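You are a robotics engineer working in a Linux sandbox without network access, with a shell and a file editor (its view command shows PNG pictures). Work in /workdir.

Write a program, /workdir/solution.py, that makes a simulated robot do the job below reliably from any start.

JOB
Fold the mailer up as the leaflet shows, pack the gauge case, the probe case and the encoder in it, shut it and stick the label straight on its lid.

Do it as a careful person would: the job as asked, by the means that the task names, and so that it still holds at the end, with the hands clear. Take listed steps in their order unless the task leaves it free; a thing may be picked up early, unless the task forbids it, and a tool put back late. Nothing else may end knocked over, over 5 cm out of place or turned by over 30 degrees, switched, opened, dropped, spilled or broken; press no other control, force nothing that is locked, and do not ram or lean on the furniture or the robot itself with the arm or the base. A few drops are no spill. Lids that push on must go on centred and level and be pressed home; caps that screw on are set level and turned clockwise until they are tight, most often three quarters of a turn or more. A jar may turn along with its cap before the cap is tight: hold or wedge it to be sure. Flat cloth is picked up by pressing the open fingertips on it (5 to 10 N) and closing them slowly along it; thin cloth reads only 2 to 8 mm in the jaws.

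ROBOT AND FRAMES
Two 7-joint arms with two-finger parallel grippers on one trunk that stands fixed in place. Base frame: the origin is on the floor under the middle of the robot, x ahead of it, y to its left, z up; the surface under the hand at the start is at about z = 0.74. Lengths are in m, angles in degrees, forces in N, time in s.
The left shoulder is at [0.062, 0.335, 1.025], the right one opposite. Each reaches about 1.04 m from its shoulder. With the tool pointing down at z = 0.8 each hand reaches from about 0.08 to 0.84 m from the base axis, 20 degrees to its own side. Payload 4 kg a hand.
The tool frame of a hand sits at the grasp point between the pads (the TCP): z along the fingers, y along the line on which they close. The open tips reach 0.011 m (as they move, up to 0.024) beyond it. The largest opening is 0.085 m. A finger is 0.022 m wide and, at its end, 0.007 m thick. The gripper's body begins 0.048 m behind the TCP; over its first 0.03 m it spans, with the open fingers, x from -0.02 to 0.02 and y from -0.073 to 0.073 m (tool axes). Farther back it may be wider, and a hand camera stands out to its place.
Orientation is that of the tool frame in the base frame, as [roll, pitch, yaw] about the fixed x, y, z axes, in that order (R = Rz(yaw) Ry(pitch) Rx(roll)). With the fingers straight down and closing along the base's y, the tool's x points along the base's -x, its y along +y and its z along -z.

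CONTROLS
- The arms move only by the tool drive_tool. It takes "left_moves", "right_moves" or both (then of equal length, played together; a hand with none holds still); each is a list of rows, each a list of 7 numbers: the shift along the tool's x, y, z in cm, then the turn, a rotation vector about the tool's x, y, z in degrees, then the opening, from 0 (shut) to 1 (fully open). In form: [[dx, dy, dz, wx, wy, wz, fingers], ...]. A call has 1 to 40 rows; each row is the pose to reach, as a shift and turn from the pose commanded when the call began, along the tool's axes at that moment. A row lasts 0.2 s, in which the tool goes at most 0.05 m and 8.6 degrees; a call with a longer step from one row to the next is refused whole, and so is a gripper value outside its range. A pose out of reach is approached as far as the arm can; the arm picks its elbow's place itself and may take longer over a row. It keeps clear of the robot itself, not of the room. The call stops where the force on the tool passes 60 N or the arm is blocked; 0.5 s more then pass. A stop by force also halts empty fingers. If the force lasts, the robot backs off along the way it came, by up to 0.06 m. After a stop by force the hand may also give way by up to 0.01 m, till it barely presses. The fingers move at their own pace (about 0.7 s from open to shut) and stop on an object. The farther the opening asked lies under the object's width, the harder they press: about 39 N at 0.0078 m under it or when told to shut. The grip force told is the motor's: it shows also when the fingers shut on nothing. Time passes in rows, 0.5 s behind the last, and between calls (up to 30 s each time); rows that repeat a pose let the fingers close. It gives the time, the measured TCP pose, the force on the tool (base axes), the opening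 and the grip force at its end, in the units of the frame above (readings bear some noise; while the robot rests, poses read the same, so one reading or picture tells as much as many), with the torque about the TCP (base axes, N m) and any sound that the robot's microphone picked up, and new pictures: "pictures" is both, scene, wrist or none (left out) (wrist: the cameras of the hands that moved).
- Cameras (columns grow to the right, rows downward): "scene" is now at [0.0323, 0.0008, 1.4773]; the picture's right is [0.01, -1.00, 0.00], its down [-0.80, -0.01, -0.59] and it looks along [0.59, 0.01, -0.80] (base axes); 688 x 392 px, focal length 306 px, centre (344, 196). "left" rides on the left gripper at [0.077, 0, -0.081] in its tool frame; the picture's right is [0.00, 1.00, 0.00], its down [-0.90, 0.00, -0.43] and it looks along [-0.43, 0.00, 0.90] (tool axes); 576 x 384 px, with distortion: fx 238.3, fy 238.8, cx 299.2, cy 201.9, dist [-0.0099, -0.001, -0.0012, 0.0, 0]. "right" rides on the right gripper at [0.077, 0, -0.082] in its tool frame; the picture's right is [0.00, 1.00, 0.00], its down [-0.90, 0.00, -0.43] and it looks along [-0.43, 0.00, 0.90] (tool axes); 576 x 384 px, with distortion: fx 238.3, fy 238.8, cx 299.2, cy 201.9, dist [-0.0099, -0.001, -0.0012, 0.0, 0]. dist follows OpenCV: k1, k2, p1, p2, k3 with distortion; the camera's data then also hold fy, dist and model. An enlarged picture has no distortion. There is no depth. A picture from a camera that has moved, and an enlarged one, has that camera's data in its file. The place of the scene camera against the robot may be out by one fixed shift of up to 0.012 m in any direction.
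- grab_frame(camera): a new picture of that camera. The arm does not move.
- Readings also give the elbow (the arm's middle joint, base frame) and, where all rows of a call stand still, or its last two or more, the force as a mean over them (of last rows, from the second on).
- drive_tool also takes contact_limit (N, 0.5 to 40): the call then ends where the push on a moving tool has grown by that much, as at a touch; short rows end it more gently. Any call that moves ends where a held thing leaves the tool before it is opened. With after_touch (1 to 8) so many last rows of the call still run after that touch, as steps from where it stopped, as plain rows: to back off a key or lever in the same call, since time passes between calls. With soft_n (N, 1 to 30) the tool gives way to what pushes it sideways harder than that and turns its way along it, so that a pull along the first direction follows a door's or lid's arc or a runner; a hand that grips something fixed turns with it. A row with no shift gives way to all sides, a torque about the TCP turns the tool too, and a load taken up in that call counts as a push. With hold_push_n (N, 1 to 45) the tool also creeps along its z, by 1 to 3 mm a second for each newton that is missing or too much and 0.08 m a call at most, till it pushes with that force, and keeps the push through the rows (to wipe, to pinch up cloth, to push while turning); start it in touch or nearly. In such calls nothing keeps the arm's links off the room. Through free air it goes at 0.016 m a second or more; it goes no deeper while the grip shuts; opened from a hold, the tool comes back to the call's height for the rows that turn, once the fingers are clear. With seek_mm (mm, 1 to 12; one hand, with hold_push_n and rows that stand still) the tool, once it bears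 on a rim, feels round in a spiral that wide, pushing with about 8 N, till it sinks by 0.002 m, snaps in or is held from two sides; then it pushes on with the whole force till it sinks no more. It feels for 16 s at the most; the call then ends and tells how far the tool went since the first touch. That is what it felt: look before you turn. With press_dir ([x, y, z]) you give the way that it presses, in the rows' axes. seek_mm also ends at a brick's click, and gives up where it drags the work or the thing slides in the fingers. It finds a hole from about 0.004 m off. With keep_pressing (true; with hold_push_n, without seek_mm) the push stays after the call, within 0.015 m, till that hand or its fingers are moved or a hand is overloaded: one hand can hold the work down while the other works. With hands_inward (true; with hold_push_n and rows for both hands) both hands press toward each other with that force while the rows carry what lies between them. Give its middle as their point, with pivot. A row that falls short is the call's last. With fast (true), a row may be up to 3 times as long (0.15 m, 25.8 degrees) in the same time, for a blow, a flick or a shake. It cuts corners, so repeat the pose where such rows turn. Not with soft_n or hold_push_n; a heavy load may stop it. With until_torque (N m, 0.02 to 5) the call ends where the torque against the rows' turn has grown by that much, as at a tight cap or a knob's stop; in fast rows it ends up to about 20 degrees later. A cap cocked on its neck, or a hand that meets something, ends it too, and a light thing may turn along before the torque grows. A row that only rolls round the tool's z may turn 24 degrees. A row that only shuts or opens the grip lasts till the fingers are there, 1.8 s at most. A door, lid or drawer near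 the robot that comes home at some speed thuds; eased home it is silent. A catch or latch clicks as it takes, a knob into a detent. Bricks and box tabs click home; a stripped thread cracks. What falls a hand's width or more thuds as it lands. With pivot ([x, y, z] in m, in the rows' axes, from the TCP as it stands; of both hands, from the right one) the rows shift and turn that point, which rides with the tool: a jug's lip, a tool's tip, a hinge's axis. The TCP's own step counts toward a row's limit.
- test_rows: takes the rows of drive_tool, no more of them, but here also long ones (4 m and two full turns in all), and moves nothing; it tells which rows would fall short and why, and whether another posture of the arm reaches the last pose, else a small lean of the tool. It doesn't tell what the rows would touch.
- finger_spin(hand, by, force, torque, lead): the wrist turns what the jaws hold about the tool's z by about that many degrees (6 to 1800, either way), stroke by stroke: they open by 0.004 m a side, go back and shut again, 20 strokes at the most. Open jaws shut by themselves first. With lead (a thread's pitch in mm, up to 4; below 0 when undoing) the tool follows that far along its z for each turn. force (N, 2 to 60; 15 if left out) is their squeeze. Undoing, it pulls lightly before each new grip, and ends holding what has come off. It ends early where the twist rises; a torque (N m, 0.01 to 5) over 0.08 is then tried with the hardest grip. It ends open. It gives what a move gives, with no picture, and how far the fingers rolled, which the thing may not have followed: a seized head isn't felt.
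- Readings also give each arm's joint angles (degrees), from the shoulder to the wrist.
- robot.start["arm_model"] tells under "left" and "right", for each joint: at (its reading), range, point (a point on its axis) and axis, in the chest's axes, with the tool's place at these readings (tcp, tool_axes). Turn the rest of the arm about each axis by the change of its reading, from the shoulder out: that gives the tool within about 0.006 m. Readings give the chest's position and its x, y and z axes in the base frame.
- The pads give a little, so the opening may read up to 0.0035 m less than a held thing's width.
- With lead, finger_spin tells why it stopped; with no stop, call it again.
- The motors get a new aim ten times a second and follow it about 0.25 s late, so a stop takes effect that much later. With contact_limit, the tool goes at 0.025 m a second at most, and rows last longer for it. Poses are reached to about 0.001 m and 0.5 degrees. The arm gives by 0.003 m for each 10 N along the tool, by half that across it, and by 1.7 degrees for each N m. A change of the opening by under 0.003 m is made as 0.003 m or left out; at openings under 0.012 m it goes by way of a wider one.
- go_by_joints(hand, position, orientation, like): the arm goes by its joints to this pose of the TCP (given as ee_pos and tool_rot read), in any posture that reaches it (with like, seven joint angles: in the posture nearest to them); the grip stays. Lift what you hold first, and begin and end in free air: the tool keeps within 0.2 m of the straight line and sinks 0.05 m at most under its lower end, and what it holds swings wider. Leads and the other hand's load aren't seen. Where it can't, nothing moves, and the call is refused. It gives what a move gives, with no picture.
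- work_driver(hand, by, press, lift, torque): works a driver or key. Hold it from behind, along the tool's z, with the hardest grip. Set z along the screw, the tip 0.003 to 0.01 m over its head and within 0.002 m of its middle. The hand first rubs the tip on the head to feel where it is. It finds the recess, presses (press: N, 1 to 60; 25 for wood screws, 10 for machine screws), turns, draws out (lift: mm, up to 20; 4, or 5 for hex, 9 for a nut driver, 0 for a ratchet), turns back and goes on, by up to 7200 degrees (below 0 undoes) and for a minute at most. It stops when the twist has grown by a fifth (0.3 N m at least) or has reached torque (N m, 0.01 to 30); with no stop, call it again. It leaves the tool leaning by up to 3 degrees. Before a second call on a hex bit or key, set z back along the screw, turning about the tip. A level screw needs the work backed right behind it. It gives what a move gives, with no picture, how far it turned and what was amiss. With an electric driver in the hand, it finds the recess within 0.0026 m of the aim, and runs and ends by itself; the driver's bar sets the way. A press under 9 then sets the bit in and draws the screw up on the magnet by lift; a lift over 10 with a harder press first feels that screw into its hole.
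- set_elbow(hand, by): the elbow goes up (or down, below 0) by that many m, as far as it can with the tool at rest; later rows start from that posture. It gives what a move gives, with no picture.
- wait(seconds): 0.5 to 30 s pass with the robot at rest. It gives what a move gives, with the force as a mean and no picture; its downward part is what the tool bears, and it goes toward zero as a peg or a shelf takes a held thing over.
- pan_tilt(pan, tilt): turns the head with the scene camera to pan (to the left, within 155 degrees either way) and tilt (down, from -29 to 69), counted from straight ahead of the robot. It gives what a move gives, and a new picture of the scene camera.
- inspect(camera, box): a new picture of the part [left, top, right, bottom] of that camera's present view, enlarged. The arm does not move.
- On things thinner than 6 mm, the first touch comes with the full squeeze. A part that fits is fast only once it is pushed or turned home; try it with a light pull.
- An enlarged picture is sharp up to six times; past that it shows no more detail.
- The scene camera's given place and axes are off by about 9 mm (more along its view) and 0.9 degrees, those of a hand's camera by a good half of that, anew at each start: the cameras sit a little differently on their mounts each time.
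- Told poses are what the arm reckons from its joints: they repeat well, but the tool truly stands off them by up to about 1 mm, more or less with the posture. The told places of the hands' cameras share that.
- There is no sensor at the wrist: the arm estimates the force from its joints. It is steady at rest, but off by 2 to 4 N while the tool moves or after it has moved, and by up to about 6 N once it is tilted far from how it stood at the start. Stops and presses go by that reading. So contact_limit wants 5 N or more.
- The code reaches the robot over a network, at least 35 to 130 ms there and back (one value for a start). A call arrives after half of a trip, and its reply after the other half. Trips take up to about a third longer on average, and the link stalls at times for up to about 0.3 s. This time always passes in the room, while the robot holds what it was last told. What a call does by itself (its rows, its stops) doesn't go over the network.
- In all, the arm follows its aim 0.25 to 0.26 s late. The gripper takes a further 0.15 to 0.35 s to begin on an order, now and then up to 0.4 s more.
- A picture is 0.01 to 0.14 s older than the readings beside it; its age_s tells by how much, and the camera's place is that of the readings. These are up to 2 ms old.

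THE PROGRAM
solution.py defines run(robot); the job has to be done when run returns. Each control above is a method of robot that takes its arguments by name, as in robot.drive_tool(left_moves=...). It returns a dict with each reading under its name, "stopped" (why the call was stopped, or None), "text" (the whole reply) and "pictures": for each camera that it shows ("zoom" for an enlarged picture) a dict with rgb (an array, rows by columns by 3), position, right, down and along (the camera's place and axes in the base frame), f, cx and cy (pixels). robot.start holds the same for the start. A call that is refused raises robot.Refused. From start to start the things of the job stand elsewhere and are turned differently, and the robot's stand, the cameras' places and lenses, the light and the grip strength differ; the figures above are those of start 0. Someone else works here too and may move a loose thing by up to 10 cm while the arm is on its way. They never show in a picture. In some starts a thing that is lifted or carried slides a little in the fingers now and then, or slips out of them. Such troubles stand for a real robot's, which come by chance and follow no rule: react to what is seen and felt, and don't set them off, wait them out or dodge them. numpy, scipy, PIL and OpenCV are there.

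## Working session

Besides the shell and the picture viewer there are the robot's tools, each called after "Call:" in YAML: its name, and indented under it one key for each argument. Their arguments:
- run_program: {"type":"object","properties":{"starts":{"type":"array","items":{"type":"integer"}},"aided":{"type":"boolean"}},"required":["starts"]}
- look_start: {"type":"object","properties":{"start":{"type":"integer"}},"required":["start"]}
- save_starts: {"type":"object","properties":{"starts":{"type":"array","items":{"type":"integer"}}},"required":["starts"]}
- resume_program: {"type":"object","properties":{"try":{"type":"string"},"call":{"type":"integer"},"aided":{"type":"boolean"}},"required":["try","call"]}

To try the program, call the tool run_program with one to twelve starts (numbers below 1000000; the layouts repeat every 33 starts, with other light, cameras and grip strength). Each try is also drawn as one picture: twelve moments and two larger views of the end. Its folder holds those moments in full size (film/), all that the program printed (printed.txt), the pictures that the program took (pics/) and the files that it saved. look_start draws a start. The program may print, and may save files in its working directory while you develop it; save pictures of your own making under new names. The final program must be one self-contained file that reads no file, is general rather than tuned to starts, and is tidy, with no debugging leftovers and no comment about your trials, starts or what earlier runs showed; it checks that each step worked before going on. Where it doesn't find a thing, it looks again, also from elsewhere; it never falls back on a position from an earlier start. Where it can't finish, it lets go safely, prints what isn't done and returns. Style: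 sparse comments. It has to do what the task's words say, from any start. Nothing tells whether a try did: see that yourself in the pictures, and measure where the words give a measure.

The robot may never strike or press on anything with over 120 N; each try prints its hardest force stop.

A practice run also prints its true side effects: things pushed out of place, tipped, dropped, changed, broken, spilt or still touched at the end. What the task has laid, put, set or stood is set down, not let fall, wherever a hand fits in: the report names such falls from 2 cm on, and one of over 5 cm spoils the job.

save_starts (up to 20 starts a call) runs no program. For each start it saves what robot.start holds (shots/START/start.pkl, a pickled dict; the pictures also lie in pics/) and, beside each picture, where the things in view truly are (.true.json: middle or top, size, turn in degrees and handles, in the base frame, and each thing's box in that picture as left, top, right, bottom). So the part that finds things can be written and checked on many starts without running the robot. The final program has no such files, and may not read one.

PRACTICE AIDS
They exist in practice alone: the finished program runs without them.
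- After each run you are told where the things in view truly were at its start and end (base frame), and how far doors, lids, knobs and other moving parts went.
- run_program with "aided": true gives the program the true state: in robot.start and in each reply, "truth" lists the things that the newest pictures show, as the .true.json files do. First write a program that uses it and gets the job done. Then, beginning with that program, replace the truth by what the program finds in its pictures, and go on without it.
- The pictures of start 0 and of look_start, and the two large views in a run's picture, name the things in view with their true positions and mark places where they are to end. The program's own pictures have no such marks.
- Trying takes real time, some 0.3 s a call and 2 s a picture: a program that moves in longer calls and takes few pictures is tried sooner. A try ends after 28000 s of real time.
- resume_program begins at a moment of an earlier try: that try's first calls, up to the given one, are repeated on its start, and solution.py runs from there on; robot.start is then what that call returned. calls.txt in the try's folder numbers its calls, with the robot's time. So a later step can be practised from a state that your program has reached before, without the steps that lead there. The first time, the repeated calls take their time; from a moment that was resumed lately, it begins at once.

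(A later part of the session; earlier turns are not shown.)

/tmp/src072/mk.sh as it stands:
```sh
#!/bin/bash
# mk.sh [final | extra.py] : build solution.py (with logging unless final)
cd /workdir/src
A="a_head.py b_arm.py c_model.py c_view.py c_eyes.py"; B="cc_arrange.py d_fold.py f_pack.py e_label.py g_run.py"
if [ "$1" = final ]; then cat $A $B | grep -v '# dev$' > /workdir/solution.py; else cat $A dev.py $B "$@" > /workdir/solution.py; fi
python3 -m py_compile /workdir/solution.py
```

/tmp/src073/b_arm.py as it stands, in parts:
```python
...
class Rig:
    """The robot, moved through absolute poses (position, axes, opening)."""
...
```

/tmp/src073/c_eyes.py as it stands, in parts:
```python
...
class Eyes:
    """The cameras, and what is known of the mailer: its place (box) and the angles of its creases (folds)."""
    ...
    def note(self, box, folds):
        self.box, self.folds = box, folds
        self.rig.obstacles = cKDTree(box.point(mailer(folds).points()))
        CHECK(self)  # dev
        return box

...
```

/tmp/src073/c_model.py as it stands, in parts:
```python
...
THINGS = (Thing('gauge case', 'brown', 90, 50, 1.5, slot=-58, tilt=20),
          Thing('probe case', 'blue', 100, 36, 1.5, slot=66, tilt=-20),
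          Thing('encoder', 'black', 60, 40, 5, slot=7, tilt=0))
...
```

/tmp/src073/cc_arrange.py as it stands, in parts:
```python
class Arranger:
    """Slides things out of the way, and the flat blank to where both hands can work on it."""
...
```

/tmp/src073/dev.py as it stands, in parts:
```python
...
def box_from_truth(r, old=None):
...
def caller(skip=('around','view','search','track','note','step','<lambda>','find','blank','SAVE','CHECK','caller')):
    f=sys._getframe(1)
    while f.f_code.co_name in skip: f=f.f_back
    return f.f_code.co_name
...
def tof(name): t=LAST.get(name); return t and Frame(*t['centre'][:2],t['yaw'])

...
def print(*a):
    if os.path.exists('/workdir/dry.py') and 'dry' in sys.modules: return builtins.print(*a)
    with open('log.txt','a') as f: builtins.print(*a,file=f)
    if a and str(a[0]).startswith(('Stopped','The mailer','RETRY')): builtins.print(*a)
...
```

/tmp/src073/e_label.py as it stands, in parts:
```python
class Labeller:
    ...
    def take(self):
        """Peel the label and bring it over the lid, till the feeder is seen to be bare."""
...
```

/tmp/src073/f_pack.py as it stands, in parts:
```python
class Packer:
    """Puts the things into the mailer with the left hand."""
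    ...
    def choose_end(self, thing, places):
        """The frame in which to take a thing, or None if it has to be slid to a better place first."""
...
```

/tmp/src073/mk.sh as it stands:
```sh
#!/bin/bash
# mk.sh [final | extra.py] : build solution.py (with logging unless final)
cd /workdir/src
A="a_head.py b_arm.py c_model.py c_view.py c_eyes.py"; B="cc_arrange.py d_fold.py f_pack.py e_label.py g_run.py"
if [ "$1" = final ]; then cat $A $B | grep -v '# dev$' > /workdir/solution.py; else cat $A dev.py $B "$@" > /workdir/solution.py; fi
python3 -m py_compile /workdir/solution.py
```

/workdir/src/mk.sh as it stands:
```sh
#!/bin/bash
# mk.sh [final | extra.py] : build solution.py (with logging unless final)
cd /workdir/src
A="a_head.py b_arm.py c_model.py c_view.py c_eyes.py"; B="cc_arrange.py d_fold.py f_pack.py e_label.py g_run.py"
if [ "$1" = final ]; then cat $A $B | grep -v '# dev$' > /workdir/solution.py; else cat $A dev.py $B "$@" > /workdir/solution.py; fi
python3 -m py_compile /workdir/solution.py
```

Call:
run_program:
  starts: [26,27,28,29,30,31,32]

```text
start 26: the program ran to its end; ended at 1007 s after 468 calls; force stops 0; side effects: none; picture: runs/075_start26/film.png
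truly, at the start (base frame, m): mailer middle [0.528, -0.026, 0.741], turned -60.0 degrees; gauge case middle [0.62, 0.348, 0.748], turned -56.0 degrees; mailer inside top [0.532, -0.024, 0.743], turned -60.0 degrees; probe case middle [0.738, 0.285, 0.748], turned -44.0 degrees; encoder middle [0.892, 0.35, 0.748], turned -66.0 degrees; label middle [0.519, -0.357, 0.815], turned -113.0 degrees; mailer front wall middle [0.438, -0.078, 0.741], turned to 0.0 degrees (shut 90.0, open 0.0); mailer right front ear middle [0.506, -0.194, 0.741], turned to -0.0 degrees (shut 90.0, open 0.0); mailer left inner wall middle [0.415, 0.171, 0.741], turned to 0.0 degrees (shut 90.0, open 0.0); mailer left wall top middle [0.435, 0.136, 0.741], turned to 0.0 degrees (shut 90.0, open 0.0); mailer right outer wall middle [0.601, -0.153, 0.741], turned to 0.0 degrees (shut 90.0, open 0.0); mailer left outer wall middle [0.456, 0.101, 0.741], turned to 0.0 degrees (shut 90.0, open 0.0); mailer right wall top middle [0.621, -0.188, 0.741], turned to 0.0 degrees (shut 90.0, open 0.0); mailer left front ear middle [0.372, 0.04, 0.741], turned to -0.0 degrees (shut 90.0, open 0.0); mailer left back ear middle [0.55, 0.142, 0.741], turned to 0.0 degrees (shut 90.0, open 0.0); label feeder middle [0.549, -0.37, 0.777], turned -113.0 degrees
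truly, at the end (base frame, m): label middle [0.478, 0.054, 0.816], turned -92.0 degrees; mailer left wall top middle [0.486, 0.182, 0.817], turned to 89.5 degrees (shut 90.0, open 0.0); label feeder middle [0.549, -0.37, 0.777], turned -113.0 degrees; mailer left outer wall middle [0.486, 0.185, 0.779], turned to 89.6 degrees (shut 90.0, open 0.0); mailer left inner wall middle [0.486, 0.178, 0.78], turned to 90.0 degrees (shut 90.0, open 0.0); mailer lid middle [0.483, 0.077, 0.814], turned to 90.9 degrees (shut 90.0, open 0.0); mailer front wall middle [0.415, 0.079, 0.779], turned to 89.4 degrees (shut 90.0, open 0.0); mailer tuck flap middle [0.418, 0.079, 0.778], turned to 88.7 degrees (shut 90.0, open 0.0); mailer right wall top middle [0.479, -0.028, 0.817], turned to 88.5 degrees (shut 90.0, open 0.0); mailer back wall middle [0.548, 0.075, 0.779], turned to 91.0 degrees (shut 90.0, open 0.0)
truly, parts that move: mailer front wall turns from 90 (shut) to 0 (open) degrees: 0 at the start, -0.3 to 161.7 on the way, 89.4 at the end; mailer right front ear turns from 90 (shut) to 0 (open) degrees: -0 at the start, -78.4 to 168.4 on the way, 89.6 at the end; mailer left inner wall turns from 90 (shut) to 0 (open) degrees: 0 at the start, -0.1 to 123.7 on the way, 90 at the end; mailer left wall top turns from 90 (shut) to 0 (open) degrees: 0 at the start, 0 to 91.6 on the way, 89.5 at the end; mailer right outer wall turns from 90 (shut) to 0 (open) degrees: 0 at the start, 0 to 90.4 on the way, 89.6 at the end; mailer left outer wall turns from 90 (shut) to 0 (open) degrees: 0 at the start, 0 to 90.4 on the way, 89.6 at the end; mailer right wall top turns from 90 (shut) to 0 (open) degrees: 0 at the start, 0 to 91.2 on the way, 88.5 at the end; mailer left front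 ear turns from 90 (shut) to 0 (open) degrees: -0 at the start, -78.4 to 170.9 on the way, 89.6 at the end
The mailer is folded, packed, shut and labelled.

start 27: the program ran to its end; ended at 982 s after 420 calls; force stops 0; side effects: none; picture: runs/075_start27/film.png
truly, at the start (base frame, m): mailer middle [0.504, 0.092, 0.741], turned -63.0 degrees; gauge case middle [0.487, 0.428, 0.748], turned 165.0 degrees; mailer inside top [0.508, 0.093, 0.743], turned -63.0 degrees; probe case middle [0.68, 0.437, 0.748], turned -93.0 degrees; encoder middle [0.87, 0.326, 0.748], turned -20.0 degrees; label middle [0.766, -0.232, 0.815], turned -54.0 degrees; mailer right front ear middle [0.473, -0.075, 0.741], turned to -0.0 degrees (shut 90.0, open 0.0); mailer left lid wing middle [0.633, 0.297, 0.741], turned to 0.0 degrees (shut 90.0, open 0.0); mailer right outer wall middle [0.57, -0.039, 0.741], turned to -0.0 degrees (shut 90.0, open 0.0); mailer front wall middle [0.411, 0.045, 0.741], turned to 0.0 degrees (shut 90.0, open 0.0); mailer left back ear middle [0.535, 0.258, 0.741], turned to 0.0 degrees (shut 90.0, open 0.0); mailer right wall top middle [0.588, -0.075, 0.741], turned to 0.0 degrees (shut 90.0, open 0.0); mailer left inner wall middle [0.402, 0.295, 0.741], turned to 0.0 degrees (shut 90.0, open 0.0); mailer right inner wall middle [0.606, -0.111, 0.741], turned to 0.0 degrees (shut 90.0, open 0.0); mailer left wall top middle [0.42, 0.259, 0.741], turned to 0.0 degrees (shut 90.0, open 0.0); mailer left outer wall middle [0.439, 0.222, 0.741], turned to -0.0 degrees (shut 90.0, open 0.0)
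truly, at the end (base frame, m): label middle [0.491, 0.014, 0.816], turned -90.0 degrees; mailer left wall top middle [0.494, 0.142, 0.817], turned to 89.6 degrees (shut 90.0, open 0.0); mailer left outer wall middle [0.494, 0.145, 0.779], turned to 89.6 degrees (shut 90.0, open 0.0); mailer left inner wall middle [0.494, 0.138, 0.78], turned to 89.8 degrees (shut 90.0, open 0.0); mailer right wall top middle [0.492, -0.069, 0.816], turned to 92.0 degrees (shut 90.0, open 0.0); mailer right outer wall middle [0.492, -0.072, 0.779], turned to 89.6 degrees (shut 90.0, open 0.0); mailer lid middle [0.494, 0.036, 0.814], turned to 91.1 degrees (shut 90.0, open 0.0); mailer right inner wall middle [0.492, -0.065, 0.779], turned to 87.4 degrees (shut 90.0, open 0.0)
truly, parts that move: mailer right front ear turns from 90 (shut) to 0 (open) degrees: -0 at the start, -78.3 to 168 on the way, 89.6 at the end; mailer left lid wing turns from 90 (shut) to 0 (open) degrees: 0 at the start, -0.6 to 172 on the way, 93.2 at the end; mailer right outer wall turns from 90 (shut) to 0 (open) degrees: -0 at the start, -0 to 90.3 on the way, 89.6 at the end; mailer front wall turns from 90 (shut) to 0 (open) degrees: 0 at the start, -0.8 to 161.7 on the way, 89.4 at the end; mailer left back ear turns from 90 (shut) to 0 (open) degrees: 0 at the start, -78.8 to 168.9 on the way, 89.6 at the end; mailer right wall top turns from 90 (shut) to 0 (open) degrees: 0 at the start, 0 to 93.9 on the way, 92 at the end; mailer left inner wall turns from 90 (shut) to 0 (open) degrees: 0 at the start, 0 to 110.6 on the way, 89.8 at the end; mailer right inner wall turns from 90 (shut) to 0 (open) degrees: 0 at the start, -0.1 to 101.7 on the way, 87.4 at the end
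The mailer is folded, packed, shut and labelled.

start 28: the program ran to its end; ended at 964 s after 431 calls; force stops 0; side effects: none; picture: runs/075_start28/film.png
truly, at the start (base frame, m): mailer middle [0.62, -0.027, 0.741], turned 78.0 degrees; gauge case middle [0.546, 0.297, 0.748], turned -80.0 degrees; mailer inside top [0.616, -0.026, 0.743], turned 78.0 degrees; probe case middle [0.825, 0.29, 0.748], turned -44.0 degrees; encoder middle [0.527, 0.427, 0.748], turned -89.0 degrees; label middle [0.604, -0.428, 0.815], turned -115.0 degrees; mailer right inner wall middle [0.666, 0.195, 0.741], turned to 0.0 degrees (shut 90.0, open 0.0); mailer right back ear middle [0.547, 0.126, 0.741], turned to 0.0 degrees (shut 90.0, open 0.0); mailer right lid wing middle [0.443, 0.138, 0.741], turned to 0.0 degrees (shut 90.0, open 0.0); mailer right wall top middle [0.658, 0.156, 0.741], turned to 0.0 degrees (shut 90.0, open 0.0); mailer left back ear middle [0.491, -0.138, 0.741], turned to 0.0 degrees (shut 90.0, open 0.0); mailer left lid wing middle [0.391, -0.107, 0.741], turned to 0.0 degrees (shut 90.0, open 0.0); mailer right outer wall middle [0.65, 0.116, 0.741], turned to -0.0 degrees (shut 90.0, open 0.0); mailer left outer wall middle [0.59, -0.17, 0.741], turned to 0.0 degrees (shut 90.0, open 0.0); mailer left wall top middle [0.581, -0.21, 0.741], turned to 0.0 degrees (shut 90.0, open 0.0); mailer back wall middle [0.518, -0.006, 0.741], turned to -0.0 degrees (shut 90.0, open 0.0)
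truly, at the end (base frame, m): mailer middle [0.473, 0.041, 0.741], turned -85.0 degrees; gauge case middle [0.47, 0.099, 0.751], turned -176.0 degrees; mailer inside top [0.477, 0.042, 0.743], turned -85.0 degrees; probe case middle [0.48, -0.021, 0.751], turned 5.0 degrees; encoder middle [0.527, 0.427, 0.748], turned -89.0 degrees; label middle [0.604, -0.428, 0.815], turned -115.0 degrees; mailer left lid wing middle [0.503, 0.14, 0.882], turned to 92.9 degrees (shut 90.0, open 0.0); mailer left wall top middle [0.464, 0.146, 0.816], turned to 92.2 degrees (shut 90.0, open 0.0); mailer tuck flap middle [0.506, 0.044, 0.956], turned to 72.6 degrees (shut 90.0, open 0.0); mailer left outer wall middle [0.464, 0.149, 0.779], turned to 89.6 degrees (shut 90.0, open 0.0); mailer left inner wall middle [0.465, 0.142, 0.779], turned to 87.2 degrees (shut 90.0, open 0.0); mailer right lid wing middle [0.519, -0.051, 0.882], turned to 92.9 degrees (shut 90.0, open 0.0); label feeder middle [0.634, -0.442, 0.777], turned -115.0 degrees; mailer lid middle [0.539, 0.047, 0.881], turned to 1.5 degrees (shut 90.0, open 0.0); mailer right wall top middle [0.482, -0.064, 0.817], turned to 88.8 degrees (shut 90.0, open 0.0); mailer right outer wall middle [0.482, -0.067, 0.779], turned to 89.6 degrees (shut 90.0, open 0.0)
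truly, parts that move: mailer right inner wall turns from 90 (shut) to 0 (open) degrees: 0 at the start, 0 to 122.1 on the way, 90.6 at the end; mailer right back ear turns from 90 (shut) to 0 (open) degrees: 0 at the start, -78.9 to 163.9 on the way, 89.6 at the end; mailer right lid wing turns from 90 (shut) to 0 (open) degrees: 0 at the start, 0 to 172 on the way, 92.9 at the end; mailer right wall top turns from 90 (shut) to 0 (open) degrees: 0 at the start, 0 to 91.8 on the way, 88.8 at the end; mailer left back ear turns from 90 (shut) to 0 (open) degrees: 0 at the start, -78.9 to 167.3 on the way, 89.6 at the end; mailer left lid wing turns from 90 (shut) to 0 (open) degrees: 0 at the start, 0 to 172 on the way, 92.9 at the end; mailer right outer wall turns from 90 (shut) to 0 (open) degrees: -0 at the start, -0 to 90.3 on the way, 89.6 at the end; mailer left outer wall turns from 90 (shut) to 0 (open) degrees: 0 at the start, 0 to 90.3 on the way, 89.6 at the end
Stopped: the left arm did not get through (stopped in row 3 (left hand): the arm was blocked (upper arm on something outside); the commanded pose is now the measured one). Not done: pack the three things, shut the lid, stick the label on.

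start 29: the program ran to its end; ended at 1025 s after 444 calls; force stops 0; side effects: none; picture: runs/075_start29/film.png
truly, at the start (base frame, m): mailer middle [0.475, 0.061, 0.741], turned -105.0 degrees; gauge case middle [0.663, 0.496, 0.748], turned 167.0 degrees; mailer inside top [0.479, 0.06, 0.743], turned -105.0 degrees; probe case middle [0.694, 0.24, 0.748], turned 103.0 degrees; encoder middle [0.623, 0.419, 0.748], turned -11.0 degrees; label middle [0.533, -0.357, 0.815], turned -52.0 degrees; mailer right back ear middle [0.54, -0.096, 0.741], turned to 0.0 degrees (shut 90.0, open 0.0); mailer right outer wall middle [0.438, -0.08, 0.741], turned to -0.0 degrees (shut 90.0, open 0.0); mailer right wall top middle [0.428, -0.12, 0.741], turned to 0.0 degrees (shut 90.0, open 0.0); mailer right lid wing middle [0.643, -0.113, 0.741], turned to 0.0 degrees (shut 90.0, open 0.0); mailer right inner wall middle [0.417, -0.159, 0.741], turned to 0.0 degrees (shut 90.0, open 0.0); mailer back wall middle [0.576, 0.034, 0.741], turned to -0.0 degrees (shut 90.0, open 0.0); mailer lid middle [0.675, 0.008, 0.741], turned to -0.0 degrees (shut 90.0, open 0.0); mailer left inner wall middle [0.534, 0.28, 0.741], turned to 0.0 degrees (shut 90.0, open 0.0); label feeder middle [0.559, -0.337, 0.777], turned -52.0 degrees; mailer right front ear middle [0.342, -0.043, 0.741], turned to -0.0 degrees (shut 90.0, open 0.0)
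truly, at the end (base frame, m): label middle [0.429, 0.052, 0.816], turned -94.0 degrees; mailer left wall top middle [0.439, 0.177, 0.816], turned to 93.1 degrees (shut 90.0, open 0.0); label feeder middle [0.559, -0.337, 0.777], turned -52.0 degrees; mailer left inner wall middle [0.439, 0.173, 0.779], turned to 86.4 degrees (shut 90.0, open 0.0); mailer lid middle [0.434, 0.072, 0.814], turned to 91.1 degrees (shut 90.0, open 0.0); mailer right wall top middle [0.427, -0.033, 0.816], turned to 91.0 degrees (shut 90.0, open 0.0); mailer front wall middle [0.367, 0.075, 0.779], turned to 89.4 degrees (shut 90.0, open 0.0); mailer tuck flap middle [0.37, 0.075, 0.778], turned to 88.6 degrees (shut 90.0, open 0.0); mailer back wall middle [0.499, 0.068, 0.779], turned to 91.0 degrees (shut 90.0, open 0.0)
truly, parts that move: mailer right back ear turns from 90 (shut) to 0 (open) degrees: 0 at the start, -78.9 to 165.9 on the way, 89.6 at the end; mailer right outer wall turns from 90 (shut) to 0 (open) degrees: -0 at the start, -0 to 90.3 on the way, 89.6 at the end; mailer right wall top turns from 90 (shut) to 0 (open) degrees: 0 at the start, 0 to 93.6 on the way, 91 at the end; mailer right lid wing turns from 90 (shut) to 0 (open) degrees: 0 at the start, 0 to 172 on the way, 91.7 at the end; mailer right inner wall turns from 90 (shut) to 0 (open) degrees: 0 at the start, -0.1 to 110.6 on the way, 88.4 at the end; mailer back wall turns from 90 (shut) to 0 (open) degrees: -0 at the start, -0 to 161.9 on the way, 91 at the end; mailer lid turns from 90 (shut) to 0 (open) degrees: -0 at the start, -65.4 to 91.1 on the way, 91.1 at the end; mailer left inner wall turns from 90 (shut) to 0 (open) degrees: 0 at the start, -0.1 to 109.3 on the way, 86.4 at the end
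The mailer is folded, packed, shut and labelled.

start 30: the program ran to its end; ended at 1060 s after 474 calls; force stops 0; side effects: none; picture: runs/075_start30/film.png
truly, at the start (base frame, m): mailer middle [0.579, 0.041, 0.741], turned 162.0 degrees; gauge case middle [0.513, 0.536, 0.748], turned 14.0 degrees; mailer inside top [0.578, 0.037, 0.743], turned 162.0 degrees; probe case middle [0.413, 0.416, 0.748], turned -118.0 degrees; encoder middle [0.66, 0.401, 0.748], turned 157.0 degrees; label middle [0.509, -0.384, 0.815], turned -85.0 degrees; mailer right lid wing middle [0.395, -0.116, 0.741], turned to 0.0 degrees (shut 90.0, open 0.0); mailer right back ear middle [0.419, -0.014, 0.741], turned to 0.0 degrees (shut 90.0, open 0.0); mailer lid middle [0.515, -0.155, 0.741], turned to 0.0 degrees (shut 90.0, open 0.0); mailer back wall middle [0.547, -0.058, 0.741], turned to -0.0 degrees (shut 90.0, open 0.0); mailer tuck flap middle [0.484, -0.249, 0.741], turned to -0.0 degrees (shut 90.0, open 0.0); mailer right outer wall middle [0.441, 0.087, 0.741], turned to -0.0 degrees (shut 90.0, open 0.0); mailer right wall top middle [0.402, 0.1, 0.741], turned to 0.0 degrees (shut 90.0, open 0.0); mailer left lid wing middle [0.634, -0.195, 0.741], turned to 0.0 degrees (shut 90.0, open 0.0); mailer right inner wall middle [0.364, 0.112, 0.741], turned to 0.0 degrees (shut 90.0, open 0.0); mailer left back ear middle [0.675, -0.099, 0.741], turned to 0.0 degrees (shut 90.0, open 0.0)
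truly, at the end (base frame, m): label middle [0.451, 0.02, 0.816], turned -92.0 degrees; label feeder middle [0.542, -0.382, 0.777], turned -85.0 degrees; mailer left wall top middle [0.458, 0.146, 0.817], turned to 89.1 degrees (shut 90.0, open 0.0); mailer left outer wall middle [0.458, 0.149, 0.779], turned to 89.6 degrees (shut 90.0, open 0.0); mailer left inner wall middle [0.458, 0.142, 0.78], turned to 90.3 degrees (shut 90.0, open 0.0); mailer right wall top middle [0.45, -0.064, 0.817], turned to 87.8 degrees (shut 90.0, open 0.0); mailer lid middle [0.454, 0.041, 0.814], turned to 91.1 degrees (shut 90.0, open 0.0); mailer right outer wall middle [0.45, -0.068, 0.779], turned to 89.6 degrees (shut 90.0, open 0.0); mailer right lid wing middle [0.451, -0.056, 0.786], turned to 91.2 degrees (shut 90.0, open 0.0); mailer right inner wall middle [0.45, -0.061, 0.78], turned to 91.7 degrees (shut 90.0, open 0.0)
truly, parts that move: mailer right lid wing turns from 90 (shut) to 0 (open) degrees: 0 at the start, -0.4 to 172 on the way, 91.2 at the end; mailer right back ear turns from 90 (shut) to 0 (open) degrees: 0 at the start, -78.9 to 167.4 on the way, 89.6 at the end; mailer lid turns from 90 (shut) to 0 (open) degrees: 0 at the start, -66.1 to 91.2 on the way, 91.1 at the end; mailer back wall turns from 90 (shut) to 0 (open) degrees: -0 at the start, -0 to 162 on the way, 90.9 at the end; mailer tuck flap turns from 90 (shut) to 0 (open) degrees: -0 at the start, -0 to 142.1 on the way, 88.5 at the end; mailer right outer wall turns from 90 (shut) to 0 (open) degrees: -0 at the start, -0 to 90.3 on the way, 89.6 at the end; mailer right wall top turns from 90 (shut) to 0 (open) degrees: 0 at the start, -0.1 to 91.3 on the way, 87.8 at the end; mailer left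 lid wing turns from 90 (shut) to 0 (open) degrees: 0 at the start, -0.6 to 172 on the way, 91.2 at the end
The mailer is folded, packed, shut and labelled.

start 31: the program ran to its end; ended at 971 s after 436 calls; force stops 0; side effects: none; picture: runs/075_start31/film.png
truly, at the start (base frame, m): mailer middle [0.464, 0.039, 0.741], turned -65.0 degrees; gauge case middle [0.594, 0.473, 0.748], turned 115.0 degrees; mailer inside top [0.468, 0.041, 0.743], turned -65.0 degrees; probe case middle [0.489, 0.355, 0.748], turned -16.0 degrees; encoder middle [0.672, 0.344, 0.748], turned -23.0 degrees; label middle [0.659, -0.355, 0.815], turned -121.0 degrees; mailer left lid wing middle [0.599, 0.24, 0.741], turned to 0.0 degrees (shut 90.0, open 0.0); mailer right front ear middle [0.429, -0.127, 0.741], turned to -0.0 degrees (shut 90.0, open 0.0); mailer right outer wall middle [0.526, -0.093, 0.741], turned to 0.0 degrees (shut 90.0, open 0.0); mailer right wall top middle [0.544, -0.13, 0.741], turned to 0.0 degrees (shut 90.0, open 0.0); mailer left back ear middle [0.5, 0.205, 0.741], turned to 0.0 degrees (shut 90.0, open 0.0); mailer right inner wall middle [0.561, -0.167, 0.741], turned to 0.0 degrees (shut 90.0, open 0.0); mailer front wall middle [0.37, -0.005, 0.741], turned to 0.0 degrees (shut 90.0, open 0.0); mailer left inner wall middle [0.368, 0.245, 0.741], turned to 0.0 degrees (shut 90.0, open 0.0); mailer right back ear middle [0.615, -0.04, 0.741], turned to 0.0 degrees (shut 90.0, open 0.0); mailer left wall top middle [0.385, 0.208, 0.741], turned to 0.0 degrees (shut 90.0, open 0.0)
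truly, at the end (base frame, m): label middle [0.456, 0.009, 0.816], turned -88.0 degrees; mailer left wall top middle [0.455, 0.137, 0.817], turned to 89.8 degrees (shut 90.0, open 0.0); mailer left outer wall middle [0.455, 0.14, 0.779], turned to 89.6 degrees (shut 90.0, open 0.0); mailer left inner wall middle [0.455, 0.133, 0.78], turned to 89.7 degrees (shut 90.0, open 0.0); mailer right wall top middle [0.462, -0.074, 0.817], turned to 90.0 degrees (shut 90.0, open 0.0); label feeder middle [0.688, -0.372, 0.777], turned -121.0 degrees; mailer right outer wall middle [0.462, -0.077, 0.779], turned to 89.6 degrees (shut 90.0, open 0.0); mailer right inner wall middle [0.462, -0.07, 0.78], turned to 89.5 degrees (shut 90.0, open 0.0); mailer lid middle [0.459, 0.031, 0.814], turned to 91.1 degrees (shut 90.0, open 0.0)
truly, parts that move: mailer left lid wing turns from 90 (shut) to 0 (open) degrees: 0 at the start, -0.4 to 172 on the way, 91.2 at the end; mailer right front ear turns from 90 (shut) to 0 (open) degrees: -0 at the start, -78.8 to 167.4 on the way, 89.6 at the end; mailer right outer wall turns from 90 (shut) to 0 (open) degrees: 0 at the start, 0 to 90.3 on the way, 89.6 at the end; mailer right wall top turns from 90 (shut) to 0 (open) degrees: 0 at the start, 0 to 92.9 on the way, 90 at the end; mailer left back ear turns from 90 (shut) to 0 (open) degrees: 0 at the start, -78.8 to 171.1 on the way, 89.6 at the end; mailer right inner wall turns from 90 (shut) to 0 (open) degrees: 0 at the start, 0 to 117 on the way, 89.5 at the end; mailer front wall turns from 90 (shut) to 0 (open) degrees: 0 at the start, -0.3 to 162.1 on the way, 89.4 at the end; mailer left inner wall turns from 90 (shut) to 0 (open) degrees: 0 at the start, -0.1 to 123.7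 on the way, 89.7 at the end
The mailer is folded, packed, shut and labelled.

start 32: the program ran to its end; ended at 1003 s after 440 calls; force stops 0; side effects: none; picture: runs/075_start32/film.png
truly, at the start (base frame, m): mailer middle [0.581, 0.046, 0.741], turned -114.0 degrees; gauge case middle [0.717, 0.373, 0.748], turned 18.0 degrees; mailer inside top [0.585, 0.045, 0.743], turned -114.0 degrees; probe case middle [0.863, 0.303, 0.748], turned -125.0 degrees; encoder middle [0.576, 0.333, 0.748], turned -179.0 degrees; label middle [0.557, -0.311, 0.815], turned -76.0 degrees; mailer right inner wall middle [0.487, -0.161, 0.741], turned to 0.0 degrees (shut 90.0, open 0.0); mailer right wall top middle [0.504, -0.124, 0.741], turned to 0.0 degrees (shut 90.0, open 0.0); mailer right outer wall middle [0.521, -0.087, 0.741], turned to 0.0 degrees (shut 90.0, open 0.0); label feeder middle [0.589, -0.302, 0.777], turned -76.0 degrees; mailer right back ear middle [0.619, -0.119, 0.741], turned to 0.0 degrees (shut 90.0, open 0.0); mailer right front ear middle [0.432, -0.034, 0.741], turned to -0.0 degrees (shut 90.0, open 0.0); mailer right lid wing middle [0.718, -0.153, 0.741], turned to 0.0 degrees (shut 90.0, open 0.0); mailer back wall middle [0.676, 0.003, 0.741], turned to -0.0 degrees (shut 90.0, open 0.0); mailer left front ear middle [0.543, 0.212, 0.741], turned to -0.0 degrees (shut 90.0, open 0.0); mailer front wall middle [0.487, 0.089, 0.741], turned to 0.0 degrees (shut 90.0, open 0.0)
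truly, at the end (base frame, m): label middle [0.441, 0.063, 0.816], turned -94.0 degrees; mailer left wall top middle [0.45, 0.188, 0.817], turned to 90.1 degrees (shut 90.0, open 0.0); mailer left inner wall middle [0.45, 0.184, 0.78], turned to 89.4 degrees (shut 90.0, open 0.0); label feeder middle [0.589, -0.302, 0.777], turned -76.0 degrees; mailer lid middle [0.446, 0.083, 0.814], turned to 91.0 degrees (shut 90.0, open 0.0); mailer front wall middle [0.379, 0.086, 0.779], turned to 89.3 degrees (shut 90.0, open 0.0); mailer tuck flap middle [0.382, 0.086, 0.778], turned to 88.6 degrees (shut 90.0, open 0.0); mailer back wall middle [0.511, 0.08, 0.779], turned to 91.0 degrees (shut 90.0, open 0.0); mailer right wall top middle [0.44, -0.022, 0.817], turned to 88.3 degrees (shut 90.0, open 0.0)
truly, parts that move: mailer right inner wall turns from 90 (shut) to 0 (open) degrees: 0 at the start, 0 to 123.8 on the way, 91.1 at the end; mailer right wall top turns from 90 (shut) to 0 (open) degrees: 0 at the start, 0 to 91.2 on the way, 88.3 at the end; mailer right outer wall turns from 90 (shut) to 0 (open) degrees: 0 at the start, 0 to 90.4 on the way, 89.6 at the end; mailer right back ear turns from 90 (shut) to 0 (open) degrees: 0 at the start, -78.8 to 165.8 on the way, 89.6 at the end; mailer right front ear turns from 90 (shut) to 0 (open) degrees: -0 at the start, -78.1 to 170 on the way, 89.6 at the end; mailer right lid wing turns from 90 (shut) to 0 (open) degrees: 0 at the start, 0 to 172 on the way, 91.6 at the end; mailer back wall turns from 90 (shut) to 0 (open) degrees: -0 at the start, -0 to 162 on the way, 91 at the end; mailer left front ear turns from 90 (shut) to 0 (open) degrees: -0 at the start, -78.1 to 170.3 on the way, 89.6 at the end
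The mailer is folded, packed, shut and labelled.
```

```bash
cd /workdir; ls runs/075_start28 | head; tail -32 runs/075_start28/calls.txt | cut -c1-260
```

```text
calls.txt
film
film.png
pics
printed.txt
solution.py
400 898.9 s go_by_joints
401 901.8 s drive_tool
402 904.2 s drive_tool
403 906.3 s drive_tool
404 911.2 s drive_tool
405 911.3 s grab_frame
406 911.4 s inspect
407 915.8 s drive_tool
408 918.6 s drive_tool
409 920.4 s drive_tool
410 921.5 s drive_tool
411 925.4 s drive_tool
412 927.8 s drive_tool
413 927.8 s inspect
414 927.9 s inspect
415 928.1 s inspect
416 928.3 s inspect
417 933.4 s drive_tool
418 935.1 s set_elbow
419 938.2 s drive_tool
420 940.0 s set_elbow
421 943.2 s drive_tool
422 945.0 s set_elbow
423 945.7 s drive_tool
424 947.6 s drive_tool
425 952.2 s drive_tool
426 953.0 s drive_tool
427 954.9 s drive_tool
428 959.4 s drive_tool
429 960.9 s drive_tool
430 962.2 s set_elbow
431 963.6 s drive_tool
```

View /workdir/runs/075_start28/film.png

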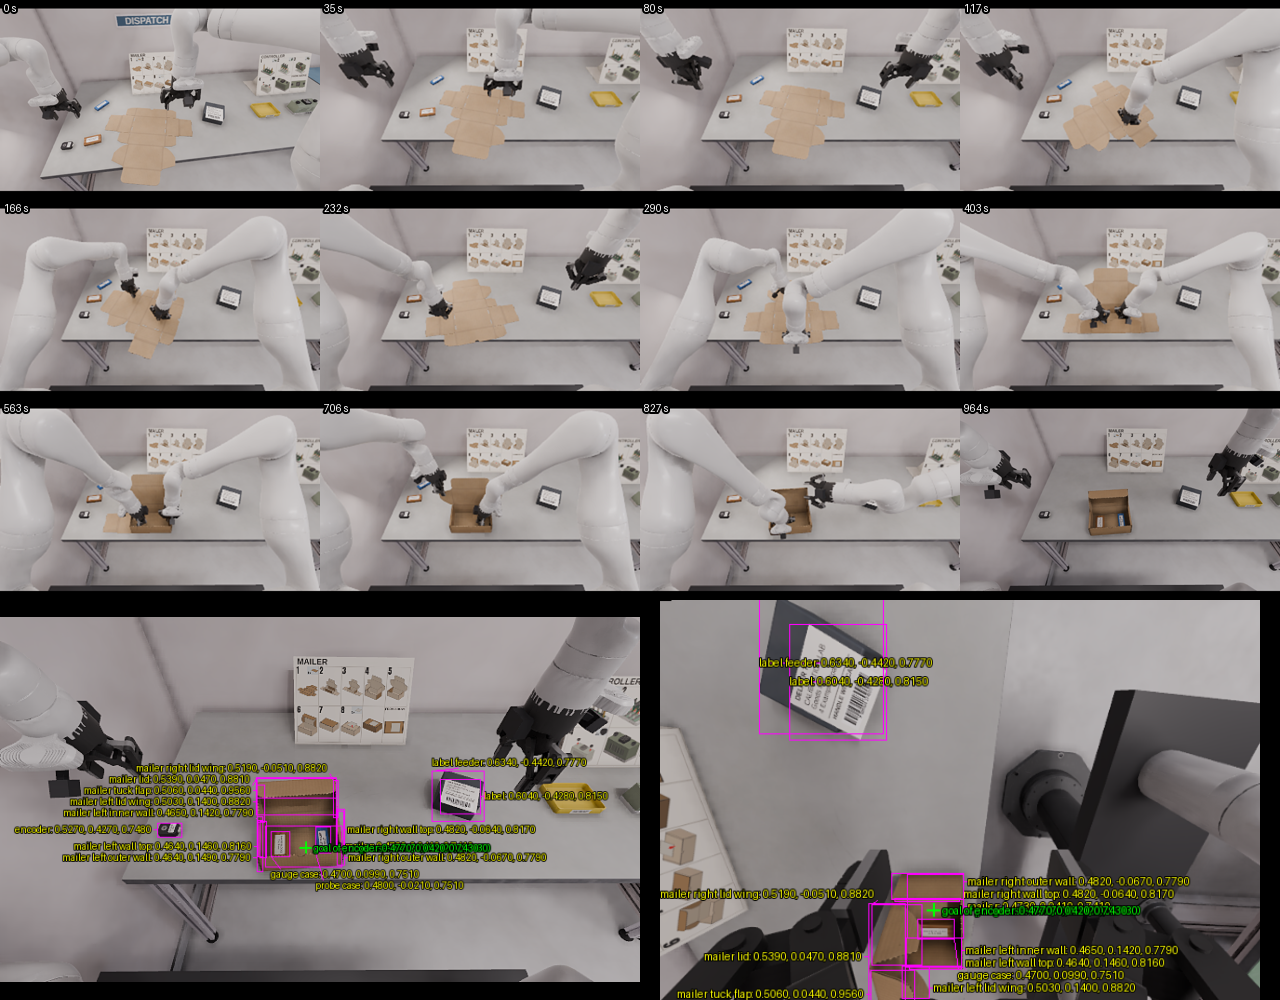

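```bash
cd /workdir; cat /tmp/x1.py; cat src/c_eyes.py
```

```text
def run(robot):
    rig=Rig(robot); B=box_from_truth(robot.grab_frame(camera='scene')); hand='right'; side=1
    def a(t): 
        T={}
        for c in ('scene',): T.update(truth(rig.robot.grab_frame(camera=c)))
        builtins.print(t,rig.clicks,tipnow(rig,B,hand),round(rig.gap(hand),1),round(rig.state['right_grip_force']),np.round(rig.force(hand)).tolist(),[T.get(f'mailer {hand} {k}',{}).get('now') for k in('outer wall','wall top','inner wall')])
    rig.aimed[hand]=shifted(rig.aimed[hand],grip=14/85)
    astride=B.tip((105,0,5),lean(0,0,-Y),14)
    rig.go(hand,astride,step=.005); a('astride')
    rig.press(hand,25,.012); a('free25')
    rig.go(hand,astride,step=.005); a('astride')
    rig.grip(hand,6/85,3); a('pinch')
    for n in (30,40,44,44,44):
        rig.press(hand,n,.012); a(f'p{n}')
        p,R,g=rig.aimed[hand]
        if rig.clicks: return
        rig.go(hand,*((p,R@turn(Y,t),g) for t in (5,-5,5,-5,0)),swing=4); a('rock')
        if rig.clicks: return


def best_of(options, enough):
    """Of (place, share) pairs, the place that is best borne out, if that is enough."""
    place, share = max(options, key=lambda option: option[1], default=(None, 0))
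    SHARES.append(round(float(share), 2))  # dev
    return place if share >= enough else None


def find_blank(view, enough=0.5):
    mask = view.colour['brown'] > 1
    places = [Frame(*middle, yaw).moved(0, -75, 0) for _, middle in view.patches(mask, 0, 700, 3000) for yaw in range(0, 360, 3)]
    return best_of([settle(view, BLANK, match(view, mask, BLANK, places, 56), 'brown')], enough) if places else None


def find_thing(view, thing, allowed):
    options, area = [], thing.length * thing.width / 100
    for hull, middle in view.patches((view.colour[thing.colour] > 1) & allowed, thing.HEIGHT / 2, 0.5 * area, 2.4 * area):
        place = match(view, view.filled([hull]), thing.solid(), [Frame(*middle, yaw) for yaw in range(0, 180, 5)], 12)
        options.append(settle(view, thing.solid(), place, thing.colour))
    return best_of(options, 0.45)


def find_label(view):
    """The label on its feeder: a white square in a dark patch, toward whose middle its top points."""
    options = []
    for feeder, behind in view.patches((view.colour['dark'] > 1) & (view.colour['brown'] < 0.7), 45, 110, 420):
        for hull, middle in view.patches((view.colour['white'] > 1) & (view.filled([feeder]) > 0), 75, 55, 125):
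            yaw = heading(behind - middle) - 90
            place = match(view, view.filled([hull]), LABEL, [Frame(*middle, yaw + turned) for turned in range(-45, 45, 3)], 16)
            options.append(settle(view, LABEL, place, 'white'))
    return best_of(options, 0.45)


def find_edge(view):
    """The x of the table's front edge, where its light top gives way to its dark face."""
    xs, ys = np.arange(0.56, 0.20, -0.002), np.arange(-0.3, 0.35, 0.004)
    light = np.median(sample(view.light, view.project(np.stack(np.broadcast_arrays(xs[:, None], ys, TABLE), -1)), 1), 1)
    drop = light[:-3] - light[3:]
    first = np.flatnonzero(drop > max(0.15, 0.7 * drop.max()))
    return xs[first[0] + 2] if len(first) else None


def follow(view, box, folds, span=24, swing=6):
    """The mailer's place within span mm and swing degrees of its last one, and the share of its outline that bears it out."""
    loose = [crease for crease, angle in folds.items() if angle % 90]
    places = [box.moved(0, 0, turned) for turned in range(-swing, swing + 1, 2)]
    place = match(view, view.colour['brown'] > 1, mailer(folds), places, span)

    def model(numbers):
        solid = mailer({**folds, **{crease: folds[crease] + more for crease, more in zip(loose, numbers[3:])}})
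        return solid, [view.project(place.moved(*numbers[:3]).point(solid.corners))]

    numbers, share = adjust(model, (6, 6, 2, *[5] * len(loose)), [view], 'brown')
    FITTED.clear(); FITTED.update({crease: round(folds[crease] + more) for crease, more in zip(loose, numbers[3:])})  # dev
    return place.moved(*numbers[:3]), share


def area(xs, ys, zs=(0,)):
    return np.array([(x, y, TABLE + z) for z in zs for x, y in zip(np.repeat(xs, 2), (*ys, *ys[::-1]))])


class Eyes:
    """The cameras, and what is known of the mailer: its place (box) and the angles of its creases (folds)."""

    SPREAD = {'scene': [14] * 3 + [1.0] * 3, 'left': [5, 5, 9] + [0.5] * 3, 'right': [5, 5, 9] + [0.5] * 3}

    def __init__(self, rig):
        self.rig = rig
        self.errors = {camera: np.zeros(6) for camera in self.SPREAD}
        self.scene = View(rig.call('pan_tilt', pan=0, tilt=50)['pictures']['scene'], self.errors['scene'])
        self.box, self.folds, self.edge = None, {}, None

    def view(self, camera, region):
        """An enlarged picture that takes in these points."""
        whole = self.scene
        if camera != 'scene':
            whole = View(self.rig.call('grab_frame', camera=camera)['pictures'][camera], self.errors[camera])
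        pixels = np.clip(whole.project(region), 0, whole.shape[::-1]).astype(int)
        reply = self.rig.call('inspect', camera=camera, box=[*pixels.min(0).tolist(), *pixels.max(0).tolist()])
        SAVE(self, camera, reply)  # dev
        return View(reply['pictures']['zoom'], self.errors[camera])

    def hover(self, hand, spot, yaw, height=270):
        """Hold a hand's camera over a spot, on the side of it that yaw names."""
        pose = Frame(*spot[:2], yaw).tip((80, 0, height), lean(0, 0, X), 85)
        self.rig.approach(hand, [self.rig.chain[hand].within_reach(pose)], 1.02)

    def search(self, name, find, region):
        """Look for something with the scene camera, and failing that with a hand's from several places."""
        middle = region.mean(0)
        hand = max(self.rig.free_hands(), key=lambda hand: self.rig.chain[hand].side * middle[1])
        for shift in (None, None, (0, 0), (-0.1, 0), (0.1, 0)):
            if shift is not None:
                self.hover(hand, np.clip(middle[:2] + shift, -0.3, [0.75, 0.3]), 180, 310)
            found = find(self.view('scene' if shift is None else hand, region))
            if shift or found is None:
                self.rig.stand_clear()
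            if found is not None:
                return found
        raise Failed(f'the {name} was not found')

    def calibrate(self):
        """Find how each camera sits on its mount, from views of the flat blank."""
        for _ in range(3):
            self.blank(0.1)
            region = self.box.point(1.15 * BLANK.corners[1])
            views = [('scene', self.view('scene', region))]
            for side, hand in HAND.items():
                for x, y, yaw in ((-0.03, 0.1, 180), (-0.05, -0.03, 90), (-0.1, 0.1, 0)):
                    self.hover(hand, self.box.point((0, 75))[:2] + (x, -side * y), side * yaw)
                    views.append((hand, self.view(hand, region)))
                self.rig.stand_clear(hand)
            if self.reconcile(views) > 0.7:
                self.edge = self.search('edge of the table', find_edge, area((0.2, 0.56), (-0.3, 0.35)))
                return
        raise Failed('the cameras could not be matched to each other')

    def reconcile(self, views):
        """Fit the cameras' errors so that all views show the blank in one place; returns how well they then do."""
        found = [(camera, view, find_blank(view, 0.1)) for camera, view in views]
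        found = [(camera, view, place) for camera, view, place in found if place]
        if len(found) < len(views) - 1 or found[0][0] != 'scene':
            return 0
        spread = np.array([30, 30, 3, *np.ravel(list(self.SPREAD.values()))])

        def model(numbers):
            errors = dict(zip(self.SPREAD, numbers[3:].reshape(3, 6)))
            corners = self.box.moved(*numbers[:3]).point(BLANK.corners)
            return BLANK, [view.project(corners, errors[camera]) for camera, view, _ in found]

        seen = np.array([view.project(place.point(BLANK.corners)) for _, view, place in found])
        rough = least_squares(lambda numbers: np.append((model(numbers)[1] - seen) / 10, numbers / spread), 0 * spread).x
        numbers, share = adjust(model, spread, [view for _, view, _ in found], 'brown', start=rough)
        for camera, error in zip(self.SPREAD, numbers[3:].reshape(3, 6)):
            self.errors[camera][:] = error
        TRACE(self.rig, 'cal', (round(share, 2), numbers.round(1).tolist()))  # dev
        return share

    def note(self, box, folds):
        self.box, self.folds = box, folds
        self.rig.obstacles = cKDTree(box.point(mailer(folds).points()))
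        CHECK(self)  # dev
        return box

    def blank(self, enough=0.5):
        return self.note(self.search('blank', lambda view: find_blank(view, enough), area((0.25, 0.95), (-0.45, 0.45))), {})

    def label(self):
        return self.search('label', find_label, area((self.edge, self.edge + 0.5), (-0.7, -0.15), (0, 0.08)))

    def label_closely(self):
        rough = self.label()
        self.hover('right', rough.origin, 180)
        return find_label(self.view('right', rough.moved(0, 20, 0).point(block(190, 190, 0, 80).corners.reshape(-1, 3)))) or rough

    def label_at(self, place):
        """Whether the label still lies on its feeder."""
        return find_label(self.view('scene', place.point(block(450, 450, 0, 80).corners.reshape(-1, 3)))) is not None

    def things(self, things):
        region, places = area((self.edge + 0.005, self.edge + 0.56), (-0.05, 0.65)), {}

        def find(view):
            taken = cv2.dilate(view.covered(mailer(self.folds), self.box).astype(np.uint8), np.ones((7, 7)))
            for thing in things:
                places[thing] = places.get(thing) or find_thing(view, thing, view.filled([view.project(region)]) > taken)
            return places if all(places.values()) else None

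        return self.search(' or '.join(thing.name for thing in things), find, region)

    def carried(self, thing, place, height):
        """The place of a thing that the left hand carries at about this place and height, if its outline shows."""
        view = self.view('left', place.point(block(thing.length + 100, thing.width + 120, 0, height).corners[1]))
        return best_of([settle(view, thing.solid(height), place, thing.colour)], 0.5)

    def contents(self):
        """How many cm2 inside the open mailer show something other than card."""
        view, inside = self.view('scene', self.box.point(mailer(self.folds).corners[1] * 1.3)), block(200, 124, 0, 17)
        relative = view.saturation / np.median(view.saturation[view.covered(mailer(self.folds), self.box)])
        return 280 * (np.abs(relative - 1) > 0.6)[view.covered(inside, self.box)].mean()

    def lid_angle(self):
        """How far the lid is down, seen from the side by the left hand."""
        self.rig.approach('left', [self.box.tip((-107, 0, 208), lean(-35, 0, -X))], 0.98)
        view = self.view('left', self.box.point(block(330, 230, 0, 160).corners.reshape(-1, 3)))
        box, _ = follow(view, self.box, self.folds)
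        SHARES.append((round(_, 2), off(self.box, box), [int(view.evidence(mailer({**self.folds, 'lid': angle}), box)) for angle in (90, 82, 70, 50)]))  # dev
        return max((90, 82, 70, 50), key=lambda angle: view.evidence(mailer({**self.folds, 'lid': angle}), box))

    def label_on_lid(self, place, slope=0):
        """The place of the label, seen by the left hand; with a slope, only its far edge lies on the lid."""
        length = 200 / 3 if slope else 100
        solid = Solid([Panel(np.array([0, 50, 76.0]), turn(X, -slope) @ -Y, X, 0 * Z).slab(mirrored((0, 50), (length, 50)))])
        for viewpoint in ((0, 20, 175), (-25, 35, 195)):
            self.rig.approach('left', [place.tip(viewpoint, lean(-22, 0, -X))], 0.95)
            view = self.view('left', place.point(block(260, 260, 76, 76).corners[1]))
            rough = match(view, view.colour['plain'] > 1, solid, [place.moved(0, 0, turned) for turned in range(-16, 17, 4)], 16)
            if found := best_of([settle(view, solid, rough, 'plain')], 0.35):
                return found
        return None

    def track(self, expected=()):
        """Find the mailer again; returns whether its creases look as expected rather than as they were."""
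        after = {**self.folds, **dict(expected)}
        corners = np.vstack([mailer(folds).corners[1] for folds in (self.folds, after)])

        def around(margin):
            return self.box.point(np.vstack([corners + margin * (X + Y), corners - margin * (X + Y)]))

        def find(view, *scope):
            box, share = follow(view, self.box, after, *scope)
            worked = view.evidence(mailer(after), box) > view.evidence(mailer(self.folds), box) - 200
            SHARES.append((round(share, 2), int(view.evidence(mailer(after), box) - view.evidence(mailer(self.folds), box))))  # dev
            if not worked:
                box, share = follow(view, self.box, self.folds, *scope)
            return (box, worked) if share > 0.34 else None

        box, worked = find(self.view('scene', around(35))) or self.search('mailer', lambda view: find(view, 120, 50), around(130))
        self.note(box, after if worked else self.folds)
        return worked
SHARES = []; FITTED = {}  # dev
```

```bash
cd /workdir; cat > /tmp/x3.py <<'EOF'
def ELBOW(rig,control):
    if control in('inspect','grab_frame'): return
    print('  elbow',control[:3],caller(('call','move','go','ELBOW','caller')),np.round(rig.state['left_elbow'],2).tolist(),np.round(rig.state['left_ee_pos'],2).tolist(),np.round(rig.state['left_tool_rot']).tolist(),np.round(rig.state['left_joint angles']).astype(int).tolist())
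def run(robot):
    rig=Rig(robot); eyes=Eyes(rig); r=robot.grab_frame(camera='scene'); LAST['r']=r; B=box_from_truth(r); eyes.edge=0.41
    folds={'front':90,'back':89,'lid':-3,'tuck':73}
    for n in('left','right'): folds.update({n+' outer':90,n+' ridge':90,n+' inner':90,n+' front ear':90,n+' back ear':90,n+' wing':93})
    eyes.note(B,folds); ELBOW(rig,'start')
    P=Packer(rig,eyes,Arranger(rig,eyes)); thing=THINGS[2]
    places={thing:tof(thing.name)}
    frame=P.choose_end(thing,places); print(frame.origin,frame.yaw)
    try: P.take(thing,frame)
    except Failed as e: print('FAILED',e)
EOF
src/mk.sh /tmp/x3.py; grep -n "THINGS" src/c_model.py
```

```text
148:THINGS = (Thing('gauge case', 'brown', 90, 50, 1.5, slot=-58, tilt=20),
```

Call:
resume_program:
  try: "075_start28"
  call: 416
  aided: true

```text
start 28: the program crashed; ended at 929 s after 2 calls; force stops 0; side effects: none; picture: runs/076_start28/film.png
truly, at the start (base frame, m): mailer middle [0.62, -0.027, 0.741], turned 78.0 degrees; gauge case middle [0.546, 0.297, 0.748], turned -80.0 degrees; mailer inside top [0.616, -0.026, 0.743], turned 78.0 degrees; probe case middle [0.825, 0.29, 0.748], turned -44.0 degrees; encoder middle [0.527, 0.427, 0.748], turned -89.0 degrees; label middle [0.604, -0.428, 0.815], turned -115.0 degrees; mailer right inner wall middle [0.666, 0.195, 0.741], turned to 0.0 degrees (shut 90.0, open 0.0); mailer right back ear middle [0.547, 0.126, 0.741], turned to 0.0 degrees (shut 90.0, open 0.0); mailer right lid wing middle [0.443, 0.138, 0.741], turned to 0.0 degrees (shut 90.0, open 0.0); mailer right wall top middle [0.658, 0.156, 0.741], turned to 0.0 degrees (shut 90.0, open 0.0); mailer left back ear middle [0.491, -0.138, 0.741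], turned to 0.0 degrees (shut 90.0, open 0.0); mailer left lid wing middle [0.391, -0.107, 0.741], turned to 0.0 degrees (shut 90.0, open 0.0); mailer right outer wall middle [0.65, 0.116, 0.741], turned to -0.0 degrees (shut 90.0, open 0.0); mailer left outer wall middle [0.59, -0.17, 0.741], turned to 0.0 degrees (shut 90.0, open 0.0); mailer left wall top middle [0.581, -0.21, 0.741], turned to 0.0 degrees (shut 90.0, open 0.0); mailer back wall middle [0.518, -0.006, 0.741], turned to -0.0 degrees (shut 90.0, open 0.0)
truly, at the end (base frame, m): mailer middle [0.473, 0.041, 0.741], turned -85.0 degrees; gauge case middle [0.47, 0.099, 0.751], turned -176.0 degrees; mailer inside top [0.477, 0.042, 0.743], turned -85.0 degrees; probe case middle [0.48, -0.021, 0.751], turned 5.0 degrees; encoder middle [0.527, 0.427, 0.748], turned -89.0 degrees; label middle [0.604, -0.428, 0.815], turned -115.0 degrees; mailer left lid wing middle [0.503, 0.14, 0.882], turned to 92.9 degrees (shut 90.0, open 0.0); mailer tuck flap middle [0.506, 0.044, 0.956], turned to 72.6 degrees (shut 90.0, open 0.0); mailer left wall top middle [0.464, 0.146, 0.816], turned to 92.2 degrees (shut 90.0, open 0.0); mailer left outer wall middle [0.464, 0.149, 0.779], turned to 89.6 degrees (shut 90.0, open 0.0); mailer left front ear middle [0.428, 0.143, 0.778], turned to 89.6 degrees (shut 90.0, open 0.0); mailer left inner wall middle [0.465, 0.142, 0.779], turned to 87.2 degrees (shut 90.0, open 0.0); mailer right lid wing middle [0.519, -0.051, 0.882], turned to 92.9 degrees (shut 90.0, open 0.0); label feeder middle [0.634, -0.442, 0.777], turned -115.0 degrees; mailer lid middle [0.539, 0.047, 0.881], turned to 1.5 degrees (shut 90.0, open 0.0); mailer right wall top middle [0.482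, -0.064, 0.817], turned to 88.8 degrees (shut 90.0, open 0.0)
truly, parts that move: mailer right inner wall turns from 90 (shut) to 0 (open) degrees: 0 at the start, 0 to 122.1 on the way, 90.6 at the end; mailer right back ear turns from 90 (shut) to 0 (open) degrees: 0 at the start, -78.9 to 163.9 on the way, 89.6 at the end; mailer right lid wing turns from 90 (shut) to 0 (open) degrees: 0 at the start, 0 to 172 on the way, 92.9 at the end; mailer right wall top turns from 90 (shut) to 0 (open) degrees: 0 at the start, 0 to 91.8 on the way, 88.8 at the end; mailer left back ear turns from 90 (shut) to 0 (open) degrees: 0 at the start, -78.9 to 167.3 on the way, 89.6 at the end; mailer left lid wing turns from 90 (shut) to 0 (open) degrees: 0 at the start, 0 to 172 on the way, 92.9 at the end; mailer right outer wall turns from 90 (shut) to 0 (open) degrees: -0 at the start, -0 to 90.3 on the way, 89.6 at the end; mailer left outer wall turns from 90 (shut) to 0 (open) degrees: 0 at the start, 0 to 90.3 on the way, 89.6 at the end
Traceback (most recent call last):
  File "solution.py", line 1816, in run
    frame=P.choose_end(thing,places); print(frame.origin,frame.yaw)
  File "solution.py", line 1578, in choose_end
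    if ((cover([place.point(rectangle(40, thing.width + 60))]) & others).any()
                ^^^^^^^^^^^
AttributeError: 'NoneType' object has no attribute 'point'
```

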